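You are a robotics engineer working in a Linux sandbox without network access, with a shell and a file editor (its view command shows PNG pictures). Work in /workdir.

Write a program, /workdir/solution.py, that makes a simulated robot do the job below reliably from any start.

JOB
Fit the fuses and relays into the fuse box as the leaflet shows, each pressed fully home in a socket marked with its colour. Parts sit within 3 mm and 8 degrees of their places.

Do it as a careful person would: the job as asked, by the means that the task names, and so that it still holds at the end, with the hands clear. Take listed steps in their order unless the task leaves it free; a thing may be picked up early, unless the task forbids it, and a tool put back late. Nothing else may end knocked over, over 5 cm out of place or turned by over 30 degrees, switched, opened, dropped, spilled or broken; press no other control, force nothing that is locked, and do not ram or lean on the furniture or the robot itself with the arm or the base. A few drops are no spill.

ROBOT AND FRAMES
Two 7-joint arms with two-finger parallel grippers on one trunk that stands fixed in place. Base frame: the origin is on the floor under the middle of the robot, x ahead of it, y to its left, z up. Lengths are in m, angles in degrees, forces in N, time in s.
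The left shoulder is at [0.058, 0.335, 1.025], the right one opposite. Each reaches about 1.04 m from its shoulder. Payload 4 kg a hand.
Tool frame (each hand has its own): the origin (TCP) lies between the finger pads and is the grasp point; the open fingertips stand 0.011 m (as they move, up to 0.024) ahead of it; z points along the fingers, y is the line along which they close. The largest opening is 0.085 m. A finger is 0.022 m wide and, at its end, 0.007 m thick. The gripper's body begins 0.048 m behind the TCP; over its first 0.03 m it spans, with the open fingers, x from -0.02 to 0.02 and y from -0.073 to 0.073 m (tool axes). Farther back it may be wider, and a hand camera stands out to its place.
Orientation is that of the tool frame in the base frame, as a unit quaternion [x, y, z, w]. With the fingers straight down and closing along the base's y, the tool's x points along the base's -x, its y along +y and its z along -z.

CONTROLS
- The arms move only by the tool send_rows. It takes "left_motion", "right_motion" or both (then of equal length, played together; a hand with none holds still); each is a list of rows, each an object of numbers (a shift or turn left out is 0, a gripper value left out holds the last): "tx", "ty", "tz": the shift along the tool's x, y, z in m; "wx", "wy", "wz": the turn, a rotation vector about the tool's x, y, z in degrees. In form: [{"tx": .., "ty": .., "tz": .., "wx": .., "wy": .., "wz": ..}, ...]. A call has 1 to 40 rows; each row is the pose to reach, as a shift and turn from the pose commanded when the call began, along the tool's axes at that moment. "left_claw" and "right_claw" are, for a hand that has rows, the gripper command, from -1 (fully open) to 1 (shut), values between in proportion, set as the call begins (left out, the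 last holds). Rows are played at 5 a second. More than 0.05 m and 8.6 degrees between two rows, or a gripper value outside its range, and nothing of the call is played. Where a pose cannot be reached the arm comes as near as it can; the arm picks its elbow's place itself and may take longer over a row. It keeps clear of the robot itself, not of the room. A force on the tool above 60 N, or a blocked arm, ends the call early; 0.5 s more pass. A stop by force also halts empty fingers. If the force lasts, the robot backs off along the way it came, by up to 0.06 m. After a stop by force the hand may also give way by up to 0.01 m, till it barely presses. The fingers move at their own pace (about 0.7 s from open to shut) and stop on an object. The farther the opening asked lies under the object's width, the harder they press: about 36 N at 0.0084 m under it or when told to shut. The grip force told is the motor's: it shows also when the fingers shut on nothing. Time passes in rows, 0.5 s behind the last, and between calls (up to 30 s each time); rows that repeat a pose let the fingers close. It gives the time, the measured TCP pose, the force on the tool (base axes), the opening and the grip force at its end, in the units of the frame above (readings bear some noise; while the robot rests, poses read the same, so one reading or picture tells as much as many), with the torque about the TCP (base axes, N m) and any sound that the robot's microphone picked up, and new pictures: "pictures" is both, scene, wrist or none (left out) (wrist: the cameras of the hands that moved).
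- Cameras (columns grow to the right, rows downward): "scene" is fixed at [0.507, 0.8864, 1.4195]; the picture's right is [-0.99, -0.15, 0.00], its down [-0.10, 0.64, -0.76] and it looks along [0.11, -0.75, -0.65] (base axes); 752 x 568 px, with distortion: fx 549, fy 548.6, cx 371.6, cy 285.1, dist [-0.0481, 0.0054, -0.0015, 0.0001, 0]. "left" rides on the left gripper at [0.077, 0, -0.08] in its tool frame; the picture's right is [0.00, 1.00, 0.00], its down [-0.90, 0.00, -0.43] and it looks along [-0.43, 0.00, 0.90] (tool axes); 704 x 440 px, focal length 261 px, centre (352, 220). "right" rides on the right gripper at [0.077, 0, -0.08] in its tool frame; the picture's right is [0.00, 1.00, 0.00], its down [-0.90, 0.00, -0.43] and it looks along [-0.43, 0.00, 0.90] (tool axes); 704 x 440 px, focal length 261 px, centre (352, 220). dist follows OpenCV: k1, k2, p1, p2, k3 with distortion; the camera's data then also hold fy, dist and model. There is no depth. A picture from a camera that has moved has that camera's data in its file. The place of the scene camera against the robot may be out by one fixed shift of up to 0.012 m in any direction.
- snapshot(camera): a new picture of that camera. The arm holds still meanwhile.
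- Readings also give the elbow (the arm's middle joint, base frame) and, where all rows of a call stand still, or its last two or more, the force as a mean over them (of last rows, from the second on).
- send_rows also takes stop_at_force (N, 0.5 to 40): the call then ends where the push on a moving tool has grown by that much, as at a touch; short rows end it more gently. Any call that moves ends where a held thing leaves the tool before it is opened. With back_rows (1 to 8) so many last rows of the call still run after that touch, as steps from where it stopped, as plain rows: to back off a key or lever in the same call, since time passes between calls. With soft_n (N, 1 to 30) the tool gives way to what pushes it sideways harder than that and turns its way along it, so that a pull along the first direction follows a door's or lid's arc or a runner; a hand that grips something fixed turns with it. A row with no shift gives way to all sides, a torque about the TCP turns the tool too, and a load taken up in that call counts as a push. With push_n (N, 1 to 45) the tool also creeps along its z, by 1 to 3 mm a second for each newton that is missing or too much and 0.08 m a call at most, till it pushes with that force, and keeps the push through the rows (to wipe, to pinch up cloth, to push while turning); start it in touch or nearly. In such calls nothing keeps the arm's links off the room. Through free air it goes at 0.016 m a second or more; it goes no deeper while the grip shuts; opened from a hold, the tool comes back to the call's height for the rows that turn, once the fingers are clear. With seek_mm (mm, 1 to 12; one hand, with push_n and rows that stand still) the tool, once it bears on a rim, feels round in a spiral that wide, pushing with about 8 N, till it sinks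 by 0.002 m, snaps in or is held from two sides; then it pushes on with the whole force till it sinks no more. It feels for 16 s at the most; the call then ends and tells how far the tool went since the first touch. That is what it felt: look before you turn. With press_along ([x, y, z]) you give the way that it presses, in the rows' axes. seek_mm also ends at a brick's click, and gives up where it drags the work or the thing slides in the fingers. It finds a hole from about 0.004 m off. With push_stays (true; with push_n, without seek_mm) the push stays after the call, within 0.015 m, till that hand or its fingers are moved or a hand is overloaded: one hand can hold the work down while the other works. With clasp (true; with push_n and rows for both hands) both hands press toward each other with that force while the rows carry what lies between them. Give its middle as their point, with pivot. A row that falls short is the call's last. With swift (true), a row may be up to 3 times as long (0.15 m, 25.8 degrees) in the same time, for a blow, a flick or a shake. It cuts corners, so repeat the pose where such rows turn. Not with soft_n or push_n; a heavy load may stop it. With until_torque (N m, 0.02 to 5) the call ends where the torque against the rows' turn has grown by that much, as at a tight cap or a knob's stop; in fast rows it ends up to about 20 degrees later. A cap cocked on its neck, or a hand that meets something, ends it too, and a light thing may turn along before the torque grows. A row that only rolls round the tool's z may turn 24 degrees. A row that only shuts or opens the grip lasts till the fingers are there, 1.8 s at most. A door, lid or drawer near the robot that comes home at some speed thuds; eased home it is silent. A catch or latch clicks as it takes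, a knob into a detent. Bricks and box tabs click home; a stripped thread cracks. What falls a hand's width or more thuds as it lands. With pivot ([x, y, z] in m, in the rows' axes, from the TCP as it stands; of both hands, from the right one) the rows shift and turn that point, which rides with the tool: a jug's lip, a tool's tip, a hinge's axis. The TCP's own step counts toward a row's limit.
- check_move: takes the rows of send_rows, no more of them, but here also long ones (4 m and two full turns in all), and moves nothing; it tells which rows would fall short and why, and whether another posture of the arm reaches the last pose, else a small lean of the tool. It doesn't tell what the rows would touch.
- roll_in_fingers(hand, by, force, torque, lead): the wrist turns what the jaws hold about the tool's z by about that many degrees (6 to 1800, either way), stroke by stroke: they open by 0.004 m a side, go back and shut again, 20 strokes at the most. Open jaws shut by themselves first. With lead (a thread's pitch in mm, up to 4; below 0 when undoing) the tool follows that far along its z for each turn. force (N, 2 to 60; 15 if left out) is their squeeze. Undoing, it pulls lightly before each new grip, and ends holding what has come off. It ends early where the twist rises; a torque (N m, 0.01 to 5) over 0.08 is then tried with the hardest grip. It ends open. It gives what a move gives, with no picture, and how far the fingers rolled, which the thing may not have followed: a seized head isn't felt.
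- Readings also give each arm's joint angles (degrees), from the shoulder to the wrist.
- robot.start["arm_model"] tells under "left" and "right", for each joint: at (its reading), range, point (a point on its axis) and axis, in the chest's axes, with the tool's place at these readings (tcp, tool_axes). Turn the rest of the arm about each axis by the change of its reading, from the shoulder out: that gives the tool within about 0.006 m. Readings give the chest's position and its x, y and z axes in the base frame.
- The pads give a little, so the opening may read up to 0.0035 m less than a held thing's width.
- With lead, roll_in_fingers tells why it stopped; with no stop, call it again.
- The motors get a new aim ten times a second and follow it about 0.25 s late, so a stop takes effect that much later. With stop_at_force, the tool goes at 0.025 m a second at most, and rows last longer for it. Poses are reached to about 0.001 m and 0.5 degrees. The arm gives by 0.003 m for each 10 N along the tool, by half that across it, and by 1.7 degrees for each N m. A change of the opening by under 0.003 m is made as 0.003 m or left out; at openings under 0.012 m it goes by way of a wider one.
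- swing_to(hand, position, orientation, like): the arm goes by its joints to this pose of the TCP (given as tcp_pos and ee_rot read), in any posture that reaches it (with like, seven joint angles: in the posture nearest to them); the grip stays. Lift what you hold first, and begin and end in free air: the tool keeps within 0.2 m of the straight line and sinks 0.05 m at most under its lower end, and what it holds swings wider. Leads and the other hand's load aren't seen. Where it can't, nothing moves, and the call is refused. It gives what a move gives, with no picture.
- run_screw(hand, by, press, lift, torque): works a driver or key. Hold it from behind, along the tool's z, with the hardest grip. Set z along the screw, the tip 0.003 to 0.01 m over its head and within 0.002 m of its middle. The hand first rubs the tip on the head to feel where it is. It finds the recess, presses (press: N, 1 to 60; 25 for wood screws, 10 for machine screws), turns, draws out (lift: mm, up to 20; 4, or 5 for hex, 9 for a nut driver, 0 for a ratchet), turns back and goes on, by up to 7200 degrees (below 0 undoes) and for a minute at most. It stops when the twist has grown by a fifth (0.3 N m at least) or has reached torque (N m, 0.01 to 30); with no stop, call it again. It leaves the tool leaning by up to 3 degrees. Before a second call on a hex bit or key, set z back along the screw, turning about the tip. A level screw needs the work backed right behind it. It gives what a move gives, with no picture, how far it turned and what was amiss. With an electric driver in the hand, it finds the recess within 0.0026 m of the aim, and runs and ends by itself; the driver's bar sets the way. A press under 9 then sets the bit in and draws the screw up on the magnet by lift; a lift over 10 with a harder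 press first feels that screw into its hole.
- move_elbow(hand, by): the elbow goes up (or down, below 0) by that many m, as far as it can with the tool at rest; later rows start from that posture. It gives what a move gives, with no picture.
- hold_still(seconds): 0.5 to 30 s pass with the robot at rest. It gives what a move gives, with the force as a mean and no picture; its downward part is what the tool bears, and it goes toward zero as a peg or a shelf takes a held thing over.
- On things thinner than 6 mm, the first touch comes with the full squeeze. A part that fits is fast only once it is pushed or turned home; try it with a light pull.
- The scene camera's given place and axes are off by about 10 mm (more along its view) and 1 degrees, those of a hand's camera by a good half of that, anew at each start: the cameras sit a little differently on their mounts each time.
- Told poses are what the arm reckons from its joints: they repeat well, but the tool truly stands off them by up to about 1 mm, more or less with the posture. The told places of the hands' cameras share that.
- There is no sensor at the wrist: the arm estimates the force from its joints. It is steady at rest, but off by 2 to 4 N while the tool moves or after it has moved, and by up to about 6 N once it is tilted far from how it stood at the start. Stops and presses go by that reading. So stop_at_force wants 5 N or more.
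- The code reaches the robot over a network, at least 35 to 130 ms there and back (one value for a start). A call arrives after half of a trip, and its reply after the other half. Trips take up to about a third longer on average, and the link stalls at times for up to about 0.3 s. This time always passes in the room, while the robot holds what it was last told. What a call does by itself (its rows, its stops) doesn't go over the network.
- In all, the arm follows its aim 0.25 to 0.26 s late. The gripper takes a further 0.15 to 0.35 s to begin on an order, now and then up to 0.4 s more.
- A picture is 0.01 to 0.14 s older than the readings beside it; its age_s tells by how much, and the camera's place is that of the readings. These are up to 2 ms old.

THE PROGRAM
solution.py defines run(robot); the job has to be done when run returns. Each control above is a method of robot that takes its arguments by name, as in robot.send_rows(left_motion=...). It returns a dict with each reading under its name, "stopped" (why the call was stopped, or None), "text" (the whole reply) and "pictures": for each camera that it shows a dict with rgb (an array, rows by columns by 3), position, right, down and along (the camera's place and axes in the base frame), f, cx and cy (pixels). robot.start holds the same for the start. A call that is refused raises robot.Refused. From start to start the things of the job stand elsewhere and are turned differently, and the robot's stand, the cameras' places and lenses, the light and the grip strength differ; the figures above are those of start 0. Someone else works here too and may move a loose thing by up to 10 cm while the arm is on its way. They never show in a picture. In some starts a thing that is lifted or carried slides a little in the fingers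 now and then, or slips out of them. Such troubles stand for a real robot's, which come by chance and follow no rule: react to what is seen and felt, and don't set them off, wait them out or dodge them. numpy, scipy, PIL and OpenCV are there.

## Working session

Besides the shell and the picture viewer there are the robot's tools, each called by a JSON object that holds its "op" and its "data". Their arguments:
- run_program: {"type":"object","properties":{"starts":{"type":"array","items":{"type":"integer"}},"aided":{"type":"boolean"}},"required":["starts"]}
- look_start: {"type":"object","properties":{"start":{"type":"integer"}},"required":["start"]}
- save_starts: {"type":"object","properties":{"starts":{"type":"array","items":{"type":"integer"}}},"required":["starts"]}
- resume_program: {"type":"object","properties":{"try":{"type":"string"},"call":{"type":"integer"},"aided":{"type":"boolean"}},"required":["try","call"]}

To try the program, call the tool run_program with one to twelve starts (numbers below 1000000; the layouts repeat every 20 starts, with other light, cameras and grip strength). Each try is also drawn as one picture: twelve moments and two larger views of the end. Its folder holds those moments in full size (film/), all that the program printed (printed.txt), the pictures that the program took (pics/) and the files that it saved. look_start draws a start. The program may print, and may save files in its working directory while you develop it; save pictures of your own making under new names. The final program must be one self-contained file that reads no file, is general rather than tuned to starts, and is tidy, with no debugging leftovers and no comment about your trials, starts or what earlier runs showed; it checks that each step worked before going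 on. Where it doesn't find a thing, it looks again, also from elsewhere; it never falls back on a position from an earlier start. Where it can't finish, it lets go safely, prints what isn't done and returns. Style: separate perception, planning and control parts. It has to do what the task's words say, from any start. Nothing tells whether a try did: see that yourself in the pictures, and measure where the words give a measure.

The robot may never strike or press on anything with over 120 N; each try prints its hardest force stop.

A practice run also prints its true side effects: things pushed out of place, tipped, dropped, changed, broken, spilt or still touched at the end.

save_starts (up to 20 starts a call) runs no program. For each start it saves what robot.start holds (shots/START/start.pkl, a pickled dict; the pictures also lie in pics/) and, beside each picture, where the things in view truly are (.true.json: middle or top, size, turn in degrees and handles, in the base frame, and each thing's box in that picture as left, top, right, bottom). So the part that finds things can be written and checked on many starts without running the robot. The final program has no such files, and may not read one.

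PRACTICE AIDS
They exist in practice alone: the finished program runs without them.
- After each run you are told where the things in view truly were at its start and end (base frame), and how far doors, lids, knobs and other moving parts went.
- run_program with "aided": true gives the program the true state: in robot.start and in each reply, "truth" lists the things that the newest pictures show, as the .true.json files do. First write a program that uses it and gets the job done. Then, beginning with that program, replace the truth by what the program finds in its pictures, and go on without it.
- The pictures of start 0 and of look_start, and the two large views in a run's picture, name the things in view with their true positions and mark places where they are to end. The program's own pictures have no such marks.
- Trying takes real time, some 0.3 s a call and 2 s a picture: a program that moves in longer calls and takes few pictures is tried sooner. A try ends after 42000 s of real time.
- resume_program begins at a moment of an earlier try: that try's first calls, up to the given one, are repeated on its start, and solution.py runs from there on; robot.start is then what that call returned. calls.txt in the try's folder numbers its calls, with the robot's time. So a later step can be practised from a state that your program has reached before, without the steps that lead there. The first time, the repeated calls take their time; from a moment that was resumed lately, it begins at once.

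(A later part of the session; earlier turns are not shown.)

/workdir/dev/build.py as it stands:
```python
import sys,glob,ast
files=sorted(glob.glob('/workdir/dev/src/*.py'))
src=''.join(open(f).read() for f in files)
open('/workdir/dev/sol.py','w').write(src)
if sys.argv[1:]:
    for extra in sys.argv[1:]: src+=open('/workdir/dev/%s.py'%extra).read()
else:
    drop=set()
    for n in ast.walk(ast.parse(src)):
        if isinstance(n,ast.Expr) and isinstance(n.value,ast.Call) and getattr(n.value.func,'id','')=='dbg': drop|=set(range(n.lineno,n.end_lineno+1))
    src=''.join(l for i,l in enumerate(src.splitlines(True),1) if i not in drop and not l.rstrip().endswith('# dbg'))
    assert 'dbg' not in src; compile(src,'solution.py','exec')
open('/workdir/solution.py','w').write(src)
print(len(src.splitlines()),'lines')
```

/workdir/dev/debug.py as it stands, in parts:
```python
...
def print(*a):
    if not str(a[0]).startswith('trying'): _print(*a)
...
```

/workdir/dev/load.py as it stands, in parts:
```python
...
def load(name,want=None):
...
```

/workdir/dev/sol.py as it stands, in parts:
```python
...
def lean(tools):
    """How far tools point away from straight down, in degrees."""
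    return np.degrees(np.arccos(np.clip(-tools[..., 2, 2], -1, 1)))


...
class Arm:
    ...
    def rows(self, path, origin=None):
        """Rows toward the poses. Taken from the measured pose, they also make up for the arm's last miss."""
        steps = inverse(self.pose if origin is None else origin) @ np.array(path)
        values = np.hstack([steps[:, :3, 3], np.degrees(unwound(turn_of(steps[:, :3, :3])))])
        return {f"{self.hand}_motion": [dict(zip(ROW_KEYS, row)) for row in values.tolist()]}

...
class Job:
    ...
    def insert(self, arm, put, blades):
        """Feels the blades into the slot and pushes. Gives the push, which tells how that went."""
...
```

```bash
cd /workdir
export OMP_NUM_THREADS=1 OPENBLAS_NUM_THREADS=1; python3 - <<'EOF'
import sys; sys.path.insert(0,'/workdir/dev')
from load import *
from collections import Counter
C=Counter(); rows=[]
for d in sorted(sum((glob.glob('/workdir/runs/'+p) for p in ('02[01234]_*',)),[])):
    L=pickle.load(open(d+'/log.pkl','rb'))
    for i,l in enumerate(L):
        t=l.get('tag')
        if t=='plan': plan=l
        if t=='hover': hov=l
        if t=='lowered': low=[c for c in L[i-2:i] if 'call' in c][-1]
        if t=='shut' and hov['kind']=='fuse' and lean(plan['pick'])>55:
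            p=plan['pick']; h=np.degrees(np.arctan2(p[1,2],p[0,2])); H=plan['hand']
            C[H,int(round(h/30)*30),'front' if p[0,3]<-0.1 else 'back']+=1
            if H=='left' and 40<h<80 and p[0,3]<-0.1: rows.append((d[-12:],l['n'],round(h),(p[:3,3]*1e3).round(),low['reply']['left_tcp_pos'][2],l['opening'],low['reply']['left_joint angles']))
print(sorted(C.items()))
for r in rows: print(*r)
EOF
cat dev/debug.py
```

```text
[(('left', -120, 'front'), 3), (('left', -90, 'back'), 1), (('left', -90, 'front'), 66), (('left', -60, 'back'), 18), (('left', -60, 'front'), 64), (('left', -30, 'back'), 21), (('left', -30, 'front'), 22), (('left', 0, 'back'), 23), (('left', 0, 'front'), 9), (('left', 30, 'back'), 12), (('left', 30, 'front'), 29), (('left', 60, 'back'), 8), (('left', 60, 'front'), 78), (('left', 90, 'back'), 2), (('right', -60, 'front'), 1), (('right', -30, 'front'), 2), (('right', 0, 'front'), 1), (('right', 30, 'front'), 6), (('right', 60, 'front'), 9)]
020_start200 566 60 [-133.  147.  -18.] 0.7676 0.0192 [71.3, 74.0, 47.6, 93.8, 17.1, 42.5, -120.4]
020_start200 614 60 [-133.  306.  -18.] 0.7684 0.0192 [55.2, 68.5, 41.4, 112.7, 61.9, 24.4, -155.8]
020_start200 662 60 [-133.  186.  -18.] 0.7675 0.0192 [54.9, 64.6, 23.2, 98.8, 52.9, 49.1, -148.7]
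020_start200 924 60 [-133.  167.  -18.] 0.7668 0.0192 [54.3, 64.3, 19.3, 96.8, 54.1, 53.0, -149.4]
020_start202 869 60 [-133.  166.  -18.] 0.7667 0.0192 [53.4, 65.1, 12.4, 89.5, 53.7, 61.7, -147.8]
020_start202 1019 60 [-133.  206.  -18.] 0.7675 0.0192 [56.5, 64.2, 21.0, 98.0, 54.3, 51.0, -149.3]
020_start202 1127 60 [-133.  206.  -18.] 0.7671 0.0192 [52.6, 64.4, 16.2, 94.0, 54.0, 56.9, -148.9]
020_start202 1178 60 [-133.  247.  -18.] 0.7665 0.0192 [50.4, 63.4, 17.7, 99.8, 59.0, 51.9, -152.6]
020_start204 859 60 [-133.  187.  -18.] 0.7663 0.0194 [55.6, 66.7, 12.9, 84.4, 50.2, 64.8, -144.5]
020_start207 720 60 [-133.  207.  -18.] 0.7676 0.0192 [57.1, 66.4, 17.7, 87.0, 47.4, 60.8, -143.5]
020_start207 1023 60 [-133.  145.  -18.] 0.7675 0.0192 [55.2, 68.3, 8.0, 77.1, 50.7, 71.8, -143.3]
020_start207 1072 60 [-133.  266.  -18.] 0.7674 0.0192 [65.2, 70.1, 39.3, 94.8, 29.6, 44.3, -130.7]
020_start213 656 60 [-133.  187.  -18.] 0.7675 0.0192 [61.4, 73.3, 15.7, 64.0, 39.9, 76.5, -134.3]
020_start213 735 60 [-133.  366.  -18.] 0.7672 0.0192 [68.8, 71.4, 43.5, 98.1, 27.0, 38.8, -128.2]
020_start213 834 60 [-133.  227.  -18.] 0.7679 0.0192 [60.8, 71.1, 17.4, 71.2, 40.0, 71.7, -136.3]
020_start213 883 60 [-133.  227.  -18.] 0.7674 0.0192 [55.7, 70.0, 7.0, 72.1, 49.5, 75.5, -141.7]
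020_start214 907 60 [-133.  206.  -18.] 0.7668 0.0193 [47.4, 65.4, 1.5, 86.0, 59.4, 70.4, -150.8]
020_start216 553 60 [-133.  166.  -18.] 0.7668 0.0192 [45.3, 62.9, 5.1, 96.7, 65.2, 62.4, -156.2]
020_start216 775 60 [-133.  167.  -18.] 0.7674 0.0192 [42.2, 62.8, 0.5, 96.3, 67.7, 65.5, -157.4]
021_start300 569 74 [-129.  286.  -18.] 0.7669 0.0191 [33.3, 63.4, 8.0, 95.4, 61.0, 61.6, -153.8]
021_start300 616 60 [-133.  206.  -18.] 0.7667 0.0191 [42.8, 62.3, 7.3, 100.7, 68.1, 58.8, -158.8]
021_start301 772 45 [-132.  205.  -18.] 0.7669 0.0192 [72.1, 67.9, 37.1, 103.4, 49.6, 33.9, -144.1]
021_start302 675 60 [-133.  206.  -18.] 0.7669 0.0192 [66.1, 69.8, 38.0, 95.6, 32.9, 43.8, -133.0]
021_start302 705 60 [-133.  126.  -18.] 0.7673 0.0192 [67.5, 71.0, 33.5, 83.1, 29.6, 56.6, -130.0]
021_start302 909 45 [-137.  170.  -18.] 0.7665 0.0192 [61.7, 63.1, 21.1, 105.2, 68.0, 45.0, -158.0]
021_start302 1008 60 [-133.  245.  -18.] 0.7676 0.0192 [52.4, 63.6, 20.3, 100.5, 57.7, 49.7, -152.0]
021_start303 812 60 [-133.  127.  -18.] 0.7664 0.0192 [60.3, 70.1, 15.5, 73.9, 43.4, 70.1, -138.3]
021_start303 859 60 [-133.  306.  -18.] 0.7668 0.0192 [52.4, 63.7, 21.7, 102.0, 58.5, 47.8, -152.5]
021_start307 695 60 [-132.  166.  -18.] 0.7669 0.0192 [56.1, 67.4, 11.5, 80.9, 49.3, 67.7, -143.3]
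021_start307 743 60 [-133.  306.  -18.] 0.7668 0.0192 [55.9, 64.7, 27.3, 102.4, 53.1, 43.7, -148.8]
021_start307 891 60 [-133.  206.  -18.] 0.7667 0.0192 [57.7, 66.8, 18.6, 86.9, 46.6, 60.7, -143.2]
021_start307 944 60 [-133.  266.  -18.] 0.7663 0.0192 [50.9, 64.4, 15.1, 93.8, 54.2, 57.9, -149.2]
021_start310 509 48 [-126.  277.  -18.] 0.768 0.0191 [13.8, 62.9, -20.8, 118.8, -73.4, -77.6, 5.5]
021_start310 913 60 [-132.  226.  -18.] 0.7668 0.0191 [46.3, 62.1, 14.9, 104.4, 67.5, 51.0, -158.9]
021_start316 843 60 [-133.  166.  -18.] 0.7675 0.0192 [46.2, 63.2, 7.0, 95.6, 62.6, 61.8, -154.8]
021_start317 552 60 [-132.  146.  -18.] 0.767 0.0192 [54.4, 64.6, 17.3, 94.2, 53.4, 56.0, -148.4]
021_start317 598 60 [-133.  146.  -18.] 0.7664 0.0192 [60.4, 66.8, 27.3, 94.0, 43.8, 50.5, -141.4]
021_start317 710 60 [-133.  146.  -18.] 0.7663 0.0192 [53.2, 64.4, 15.4, 94.0, 54.8, 57.3, -149.5]
021_start317 907 60 [-133.  206.  -18.] 0.7664 0.0192 [47.0, 62.0, 12.8, 104.2, 68.7, 52.8, -159.8]
022_start404 853 60 [-133.  186.  -18.] 0.7663 0.0191 [57.4, 67.0, 16.1, 84.3, 47.5, 63.1, -142.7]
022_start405 456 60 [-133.  126.  -18.] 0.7671 0.0192 [40.9, 62.5, -0.4, 98.3, -109.8, -65.3, 20.8]
022_start405 690 60 [-133.  166.  -18.] 0.7669 0.0192 [69.1, 74.5, 50.8, 104.3, 20.1, 29.0, -121.6]
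022_start405 738 60 [-133.  286.  -18.] 0.7672 0.0192 [62.2, 80.6, 60.8, 111.7, -4.8, 14.8, -95.6]
022_start405 835 60 [-133.  126.  -18.] 0.7666 0.0192 [52.4, 63.6, 17.6, 98.6, 57.6, 52.7, -151.9]
022_start408 889 60 [-134.  -14.  -18.] 0.7677 0.0192 [58.9, 66.2, 17.3, 87.6, 49.3, 60.0, -144.2]
022_start411 495 60 [-133.  366.  -18.] 0.7667 0.0192 [49.1, 81.2, 61.4, 111.3, 32.2, -0.6, -123.6]
022_start411 588 60 [-133.  187.  -18.] 0.7673 0.0192 [60.2, 73.4, 47.1, 97.2, 28.5, 31.8, -124.6]
022_start411 915 60 [-133.   86.  -18.] 0.7667 0.0192 [45.2, 66.1, 8.1, 84.4, 60.0, 63.5, -145.2]
022_start413 612 60 [-132.  187.  -18.] 0.7663 0.0192 [72.0, 78.0, 40.6, 65.0, 15.9, 69.1, -120.4]
022_start413 747 46 [-133.  245.  -18.] 0.7669 0.0192 [63.4, 65.2, 17.8, 91.7, 56.6, 54.2, -146.2]
022_start413 846 60 [-133.  226.  -18.] 0.7673 0.0192 [56.3, 70.1, 8.2, 72.0, 48.3, 75.1, -140.4]
022_start413 896 60 [-133.  226.  -18.] 0.7667 0.0192 [59.8, 70.3, 14.9, 72.6, 42.8, 71.4, -137.6]
022_start418 710 60 [-133.  186.  -18.] 0.7669 0.0192 [48.8, 63.9, 6.6, 93.2, 61.4, 63.3, -153.2]
022_start418 894 60 [-133.  147.  -18.] 0.7666 0.0192 [63.3, 68.9, 27.9, 85.0, 36.1, 57.3, -134.9]
022_start419 779 60 [-132.  226.  -18.] 0.7657 0.0192 [51.7, 65.0, 10.7, 90.0, 55.3, 62.7, -149.2]
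022_start419 831 60 [-132.  166.  -18.] 0.7655 0.0192 [58.7, 68.1, 15.9, 81.0, 45.8, 65.5, -141.4]
023_start501 1397 45 [-134.  205.  -18.] 0.7667 0.0192 [70.8, 67.4, 34.6, 102.4, 50.5, 37.1, -145.2]
023_start505 591 59 [-134.  126.  -18.] 0.7686 0.0193 [53.3, 63.6, 18.8, 99.4, 57.8, 51.8, -152.6]
023_start505 844 60 [-133.  146.  -18.] 0.7688 0.0193 [70.8, 74.6, 51.3, 101.8, 16.4, 32.2, -118.4]
023_start505 1146 60 [-133.  286.  -18.] 0.7686 0.0193 [54.6, 70.9, 45.8, 113.9, 61.1, 19.7, -155.9]
023_start511 633 60 [-133.  366.  -18.] 0.7658 0.0191 [48.8, 80.6, 60.5, 110.7, 32.4, 1.1, -124.1]
023_start511 712 60 [-133.  186.  -18.] 0.7665 0.0191 [60.5, 73.4, 47.3, 97.9, 28.9, 30.8, -125.2]
023_start511 1208 60 [-133.   86.  -18.] 0.7665 0.0191 [50.1, 67.8, 17.1, 82.0, 50.3, 60.4, -139.9]
023_start513 821 75 [-191.  220.  -22.] 0.7615 0.0193 [69.7, 77.3, 36.1, 64.8, 13.0, 79.6, -128.3]
023_start515 1269 60 [-133.  -34.  -18.] 0.7667 0.0191 [52.0, 70.6, -1.4, 70.0, 55.6, 80.5, -143.8]
023_start518 969 61 [-135.  123.  -18.] 0.7678 0.0192 [54.8, 67.5, 10.3, 80.7, 49.9, 69.2, -144.2]
023_start518 1304 60 [-133.  146.  -18.] 0.7671 0.0192 [57.1, 66.5, 16.4, 85.8, 47.8, 62.1, -143.2]
024_start502 734 60 [-133.  206.  -18.] 0.7673 0.0192 [54.6, 64.1, 18.8, 96.3, 54.1, 53.4, -149.0]
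024_start502 810 60 [-134.   87.  -18.] 0.7668 0.0192 [57.9, 69.3, 12.5, 75.2, 45.7, 70.9, -140.0]
024_start502 907 59 [-133.  127.  -18.] 0.7669 0.0192 [55.8, 66.8, 12.3, 83.4, 50.2, 65.7, -144.5]
024_start502 1072 60 [-133.  147.  -18.] 0.767 0.0192 [58.1, 66.7, 18.2, 86.3, 46.5, 61.0, -142.6]
024_start502 1412 60 [-133.  247.  -18.] 0.7672 0.0192 [49.9, 63.2, 16.6, 100.6, 61.0, 52.6, -154.6]
024_start503 987 60 [-133.  206.  -18.] 0.7658 0.0191 [59.0, 67.0, 20.3, 87.3, 45.5, 59.1, -142.2]
024_start503 1017 61 [-132.  126.  -18.] 0.7657 0.0191 [61.8, 71.2, 19.1, 72.0, 39.0, 70.1, -135.6]
024_start507 1465 60 [-133.  266.  -18.] 0.7676 0.0192 [49.0, 63.7, 11.6, 95.1, 58.7, 59.2, -152.3]
024_start507 1615 60 [-133.  146.  -18.] 0.767 0.0192 [55.7, 68.3, 8.7, 77.5, 50.4, 71.1, -143.1]
024_start509 672 60 [-132.   26.  -18.] 0.7666 0.0192 [53.5, 66.7, 7.9, 83.0, 53.8, 68.3, -146.5]
024_start509 1122 60 [-133.  166.  -18.] 0.767 0.0192 [50.2, 63.1, 19.5, 103.2, 62.0, 48.5, -155.3]
024_start516 963 60 [-133.  167.  -18.] 0.7666 0.0192 [54.0, 64.1, 19.1, 97.2, 54.6, 52.7, -149.3]
024_start516 1169 60 [-133.  165.  -18.] 0.7667 0.0192 [65.8, 69.5, 38.5, 97.0, 32.9, 42.3, -133.3]


# ---- development wrapper
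import pickle as _pk, time as _tm, traceback as _tb
_LOG = []
_N = [0]
import copy as _cp
_print = print
def print(*a):
    if not str(a[0]).startswith('trying'): _print(*a)
def dbg(tag, **kw):
    _LOG.append(dict(tag=tag, n=_N[0], **_cp.deepcopy(kw)))
    if tag == 'hitch' and sum(l.get('tag') == 'hitch' for l in _LOG) > _MAX: raise SystemExit
_MAX = 14
class _Spy:
    def __init__(s, robot):
        s._r = robot; s.start = robot.start; s.Refused = robot.Refused; s._keep('start', {}, robot.start)
    def _keep(s, name, kw, r):
        c = {k: v for k, v in r.items() if k != 'pictures'}
        c['pictures'] = {k: {a: (b if a != 'rgb' else None) for a, b in p.items()} for k, p in r.get('pictures', {}).items()}
        _LOG.append(dict(call=name, n=_N[0], args=kw, reply=c, cpu=_tm.process_time(), wall=_tm.time()))
    def __getattr__(s, name):
        def f(**kw):
            _N[0] += 1
            r = getattr(s._r, name)(**kw); s._keep(name, kw, r); return r
        return f
_run = run
def run(robot):
    try: _run(_Spy(robot))
    except SystemExit: print('too many hitches')
    except Exception: print(_tb.format_exc()[-900:])
    finally:
        _pk.dump(_LOG, open('log.pkl', 'wb'))
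        print('calls', _N[0], 'cpu %.0f' % _tm.process_time(), 'wall %.0f' % (_tm.time() - _LOG[0]['wall']), 'hitches', sum(l.get('tag') == 'hitch' for l in _LOG))
```

```bash
cd /workdir && export OMP_NUM_THREADS=1 OPENBLAS_NUM_THREADS=1 && cp dev/cyc.py dev/cyc_keep.py && python3 dev/build.py && wc -l solution.py dev/src/*.py && cat dev/cyc.py
```

```text
2387 lines
  2387 solution.py
   332 dev/src/a_model.py
   263 dev/src/b_box.py
   495 dev/src/c_parts.py
   271 dev/src/d_kin.py
   316 dev/src/e_plan.py
   264 dev/src/f_arm.py
   476 dev/src/g_job.py
  4804 total
import numpy as np, time
from scipy.spatial.transform import Rotation as R
FLOOR, N, GAPS, SHUT, SEED, STAGE, ASIDE = 766.6, 150, (0.0, 2.2), 15, 1, None, 1.0
def claw(w): return 1-2*w/85.3
def T(r):
    t=np.eye(4); t[:3,:3]=R.from_quat(r['left_ee_rot']).as_matrix(); t[:3,3]=r['left_tcp_pos']; return t
def row(a,b):
    d=np.linalg.inv(a)@b; return dict(zip(('tx','ty','tz','wx','wy','wz'),[*d[:3,3].tolist(),*R.from_matrix(d[:3,:3]).as_rotvec(degrees=True).tolist()]))
def run(robot):
    rng=np.random.default_rng(SEED); t0=time.time()
    r=robot.send_rows(left_motion=[{}]*2); home=T(r); cmd=home.copy(); out=[]; centre=np.zeros(3)
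    for k in range(N):
        gap,side,yaw=rng.uniform(*GAPS),rng.uniform(-ASIDE,ASIDE),rng.uniform(-1.2,1.2)
        goal=home.copy(); goal[:3,:3]=R.from_euler('z',yaw,degrees=True).as_matrix()@home[:3,:3]
        goal[:3,3]+=side*1e-3*home[:3,1]; goal[2,3]=(FLOOR+gap)*1e-3
        up=goal.copy(); up[2,3]+=0.004
        r=robot.send_rows(left_motion=[{}]*3*(k>0)+[row(cmd,up),row(cmd,goal),row(cmd,goal)],left_claw=claw(27)); cmd=goal; a=T(r)
        if STAGE: r=robot.send_rows(left_motion=[{}]*2,left_claw=claw(STAGE))
        if not r['stopped']: r=robot.send_rows(left_motion=[{}]*3,left_claw=claw(SHUT))
        b=T(r); line='%d gap %.1f side %.1f yaw %.1f rise %.1f w %.1f g %.0f %s'%(k,a[2,3]*1e3-FLOOR,side,yaw,(b[2,3]-a[2,3])*1e3,r['left_opening']*1e3,r['left_grasp_force'],str(r['stopped'])[:50])
        odd=r['stopped'] or abs(r['left_opening']-0.0192)>0.0006 or b[2,3]-a[2,3]>0.001
        if odd or k<2: print(line)
        if r['stopped'] or r['left_opening']<0.0172 or r['left_opening']>0.022: break
    print('cycles',k+1,'wall %.0f'%(time.time()-t0))
```

```bash
cd /workdir && cat dev/src/f_arm.py
```

```text
# ======================================================================================
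# Control: one arm
# ======================================================================================

ROW_KEYS = ("tx", "ty", "tz", "wx", "wy", "wz")
STIFFNESS = 1500.0
HOVER = 0.04
BERTH = 0.028


class Hitch(Exception):
    """A step did not go as planned; the job recovers and tries again."""


class Arm:
    """One arm with its hand and camera. Poses and forces are in the box frame; load is what it holds (tool frame)."""

    def __init__(self, robot, hand, base):
        self.robot, self.hand, self.side = robot, hand, HANDS[hand]
        self.chain = Chain(robot.start, hand, base)
        self.calibration, self.mask_margin = Calibration(base), 20
        self.other = None
        self.reading = robot.start
        self.load = NO_POINTS

    def read(self, name):
        return np.array(self.reading[f"{self.hand}_{name}"])

    @property
    def told(self):
        """The tool's pose in the robot's base frame."""
        return pose(Rotation.from_quat(self.read("ee_rot")).as_matrix(), self.read("tcp_pos"))

    @property
    def pose(self):
        return self.calibration.tool(self.told, self.chain.leverage(self.joints))

    @property
    def mount(self):
        return self.calibration.frames()[0]

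    @property
    def joints(self):
        return np.radians(self.read("joint angles"))

    @property
    def opening(self):
        return float(self.read("opening"))

    @property
    def force(self):
        return self.chain.base[:3, :3] @ self.read("wrist_force")

    @property
    def heard_snap(self):
        return any(sound in str(self.reading.get("heard")) for sound in ("snap", "click"))

    @property
    def rest(self):
        return self.chain.base @ pose(tool_axes(-25 * self.side, 20), [0.42, 0.5 * self.side, 0.98])

    @property
    def is_at_rest(self):
        return gap_between(self.pose, self.rest)[0] < 0.02

    def rows(self, path, origin=None):
        """Rows toward the poses. Taken from the measured pose, they also make up for the arm's last miss."""
        steps = inverse(self.pose if origin is None else origin) @ np.array(path)
        values = np.hstack([steps[:, :3, 3], np.degrees(unwound(turn_of(steps[:, :3, :3])))])
        return {f"{self.hand}_motion": [dict(zip(ROW_KEYS, row)) for row in values.tolist()]}

    def call(self, control, **arguments):
        try:
            return getattr(self.robot, control)(**arguments)
        except self.robot.Refused as refusal:
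            raise Hitch(f"the {self.hand} arm refused: {refusal}") from refusal

    def send(self, path, opening=None, origin=None, **options):
        """One call along the path; an opening of 0 grips. Tells why it was stopped, if it was."""
        if opening is not None:
            options[f"{self.hand}_claw"] = float(np.clip(1 - 2 * opening / FULL_OPENING, -1, 1))
        self.reading = self.call("send_rows", **self.rows(path, origin), **options)
        return self.reading["stopped"]

    def glide(self, goal, step=0.015, **options):
        return self.send(straight_path(self.pose, goal, step), **options)

    def set_fingers(self, opening):
        """Opens or shuts the fingers and waits until they are there or hold something."""
        for _ in range(4):
            self.send([self.pose] * 3, opening)
            if abs(self.opening - opening) < MM or self.opening > opening and self.read("grasp_force") > 15:
                return

    def tug(self, origin=None):
        """Pulls lightly upward. Tells whether the hand came free; if not, it lets up again."""
        start = self.pose
        self.send([raised(start, height * MM) for height in (2.5, 5, 5)], origin=origin)
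        dbg("note", text="tug%.1f" % ((self.pose[2, 3] - start[2, 3]) * 1e3))
        if self.pose[2, 3] - start[2, 3] > 1.8 * MM:
            return True
        self.send([self.pose] * 2, origin=raised(start, 5 * MM))
        return False

    def play(self, path, opening=None):
        """Follows a path through free air, in as many calls as it takes."""
        while len(path):
            turned = np.array([gap_between(self.pose, p)[1] for p in path[:40]])
            count = int(np.argmax(np.r_[turned, 180] > 165))
            stopped = self.send(path[:count], opening)
            if stopped or gap_between(self.pose, path[count - 1])[0] > 0.012:
                raise Hitch(f"the {self.hand} arm did not get where it was sent ({stopped or 'out of reach'})")
            path = [*straight_path(self.pose, path[count]), *path[count + 1:]] if count < len(path) else []

    def lean_on(self, force):
        """Has the robot itself press down with that force, yielding sideways. This goes beyond what a Push gives."""
        self.send([self.pose] * 18, push_n=force, soft_n=1, press_along=(-UP @ self.pose[:3, :3]).tolist())

    def reaches(self, path):
        """Asks the robot whether the arm can follow the path."""
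        some = np.array(path)[::-1][::len(path) // 40 + 1][::-1]
        try:
            return "fall short" not in self.call("check_move", **self.rows(some))["text"]
        except Hitch:
            return False

    def travel(self, goal, terrain, opening=None, then=()):
        """Goes to the goal over everything in the way, in a posture that also reaches the poses in then."""
        wide, goals = terrain.widened(BERTH), np.array([goal, *then])
        if not self.can_reach(goals):
            raise Hitch(f"the {self.hand} arm does not reach there")
        self.raise_elbow(beyond=50)
        if self.try_routes(goals, wide, opening, make_room=True):
            return
        if self.raise_elbow(beyond=10) and self.try_routes(goals, wide, opening, make_room=True):
            return
        self.change_posture(goal, wide)
        if not self.try_routes(goals, wide, opening, make_room=True):
            raise Hitch(f"there is no way for the {self.hand} arm")

    def try_routes(self, goals, wide, opening=None, make_room=False):
        """Goes to the first of the goals if there is a way; with make_room the other arm may be sent out of it."""
        widths = {round(width / MM) for width in (self.opening, opening) if width is not None}
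        cloud = np.vstack([self.load] + [hand_cloud(width) for width in widths])
        for path, trail in itertools.islice(routes(self.chain, self.joints, self.pose, goals, wide, cloud), 5):
            if make_room and not self.passes(trail):
                make_room = False
                self.other.retire(wide)
            if self.passes(trail) and self.reaches([*path, *goals[1:]]):
                self.play(path, opening)
                return True
        return False

    def passes(self, trail):
        return arms_apart(self.chain, trail, self.other.chain, self.other.joints).min() > 0.012

    def retire(self, wide):
        """Goes to its own side of the table, if there is a way."""
        if not self.is_at_rest and not self.try_routes(self.rest[None], wide):
            self.raise_elbow(beyond=10)
            self.try_routes(self.rest[None], wide)

    def raise_elbow(self, beyond):
        """Brings the elbow back up if it has swung down by more than that many degrees. Tells whether it had."""
        if self.chain.swivel(self.joints) < beyond:
            return False
        dbg("note", text=f"ELBOW{self.hand[0]}{self.chain.swivel(self.joints):.0f}")
        self.reading = self.call("move_elbow", hand=self.hand, by=0.3)
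        return True

    def change_posture(self, goal, wide):
        """Swings, high over the tray, into the posture that suits the goal."""
        self.other.retire(wide)
        near, high = (pose(end[:3, :3], [min(end[0, 3], -0.06), end[1, 3], 0.18]) for end in (self.pose, goal))
        if not self.try_routes(near[None], wide):
            self.glide(raised(self.pose, max(0.18 - self.pose[2, 3], 0)), 0.04)
        like = self.chain.follow([straight_path(goal, high)], self.chain.postures(goal[None])[0])[0][0][-1]
        told = inverse(self.chain.base) @ self.chain.forward(like[None])[0][0]
        dbg("swing", hand=self.hand, goal=goal)
        self.reading = self.call("swing_to", hand=self.hand, position=told[:3, 3].tolist(),
                                 orientation=Rotation.from_matrix(told[:3, :3]).as_quat().tolist(),
                                 like=np.degrees(like).tolist())

    def sight(self, edges):
        return Sight(self.told, self.chain.leverage(self.joints), edges)

    def learn(self, sights, opening=None):
        self.calibration.learn(sights, opening)
        self.chain.base = self.calibration.frames()[1]
        dbg("learn", hand=self.hand, state=self.calibration.state, guessed=self.calibration.guessed_base)

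    def move_box(self, box):
        """Takes the box's newly found pose as the box frame."""
        self.calibration.guessed_base = inverse(box) @ self.calibration.guessed_base
        self.calibration.allow_for_creep(3 * MM)
        self.chain.base = self.calibration.frames()[1]
        dbg("learn", hand=self.hand, state=self.calibration.state, guessed=self.calibration.guessed_base)

    def can_reach(self, goal):
        return bool(np.isfinite(self.chain.strains(goal)).all())

    def look(self):
        """A view from the hand's camera, with both hands and the other arm masked out."""
        view = View(self.call("snapshot", camera=self.hand)["pictures"][self.hand], self.pose @ self.mount)
        pads, links = finger_solids(self.opening)
        view.hide(pads, self.pose, self.mask_margin)
        view.hide(links + HAND_BODY[:1], self.pose, self.mask_margin + 4)
        view.hide(sum(finger_solids(self.other.opening), HAND_BODY), self.other.pose, self.mask_margin + 3)
        middles, radii = self.other.chain.spheres(self.other.joints[None])
        limbs = np.linalg.norm(middles[0] - self.other.pose[:3, 3], axis=1) > 0.2
        view.hide_spheres(middles[0, limbs], radii[limbs])
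        return view


class Push:
    """Presses an arm's tool straight down against the arm's own springiness, and lets up again at the end.

    It keeps the tool's orientation and gives way sideways, so that the tray is not shoved.
    """

    def __init__(self, arm):
        self.arm, self.start, self.aim, self.idle = arm, arm.pose, arm.pose, arm.force
        self.snapped, self.hardest = False, 0.0

    def __enter__(self):
        return self

    def __exit__(self, *_):
        if self.aim is not None:
            self.arm.send(straight_path(self.aim, self.arm.pose, 0.015), origin=self.aim)

    @property
    def force(self):
        return self.arm.force - self.idle

    @property
    def sunk(self):
        return self.start[2, 3] - self.arm.pose[2, 3]

    def deeper(self, by, sway=0.0):
        """Aims lower; with sway, it then rubs to and fro along the box's x so that the blades find their slot."""
        aside = 0.8 * self.force * [1, 1, 0] / STIFFNESS * (self.force[2] > 5)
        rot = self.start[:3, :3] @ self.arm.pose[:3, :3].T @ self.aim[:3, :3]
        origin, self.aim = self.aim, pose(rot, self.aim[:3, 3] + aside - by * UP)
        rubs = [shifted(self.aim, [share * sway, 0, 0]) for share in (-0.5, -1, -1, -0.3, 0.4, 1, 1, 0.4, 0) if sway]
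        stopped = self.arm.send([*straight_path(origin, self.aim, 3 * MM), *rubs], origin=origin)
        self.snapped, self.hardest = self.snapped or self.arm.heard_snap, max(self.hardest, self.force[2])
        dbg("push", sunk=self.sunk, force=self.force, off=(self.arm.pose - self.start)[:3, 3] * 1e3,
            turn=gap_between(self.arm.pose, self.start)[1], snapped=self.snapped, sway=sway)
        if stopped:
            self.aim = None

    def home(self, depth, lead_in=-np.inf):
        """Pushes ever harder until the part snaps in, it is stopped or at its limit, or the tool has sunk by depth.

        The limit is low as long as the tool has not sunk by lead_in.
        """
        for _ in range(16):
            limit = 47 if self.sunk > lead_in else 18
            if self.snapped or self.aim is None or self.force[2] > limit or self.sunk > depth:
                break
            self.deeper(4 * MM)
```

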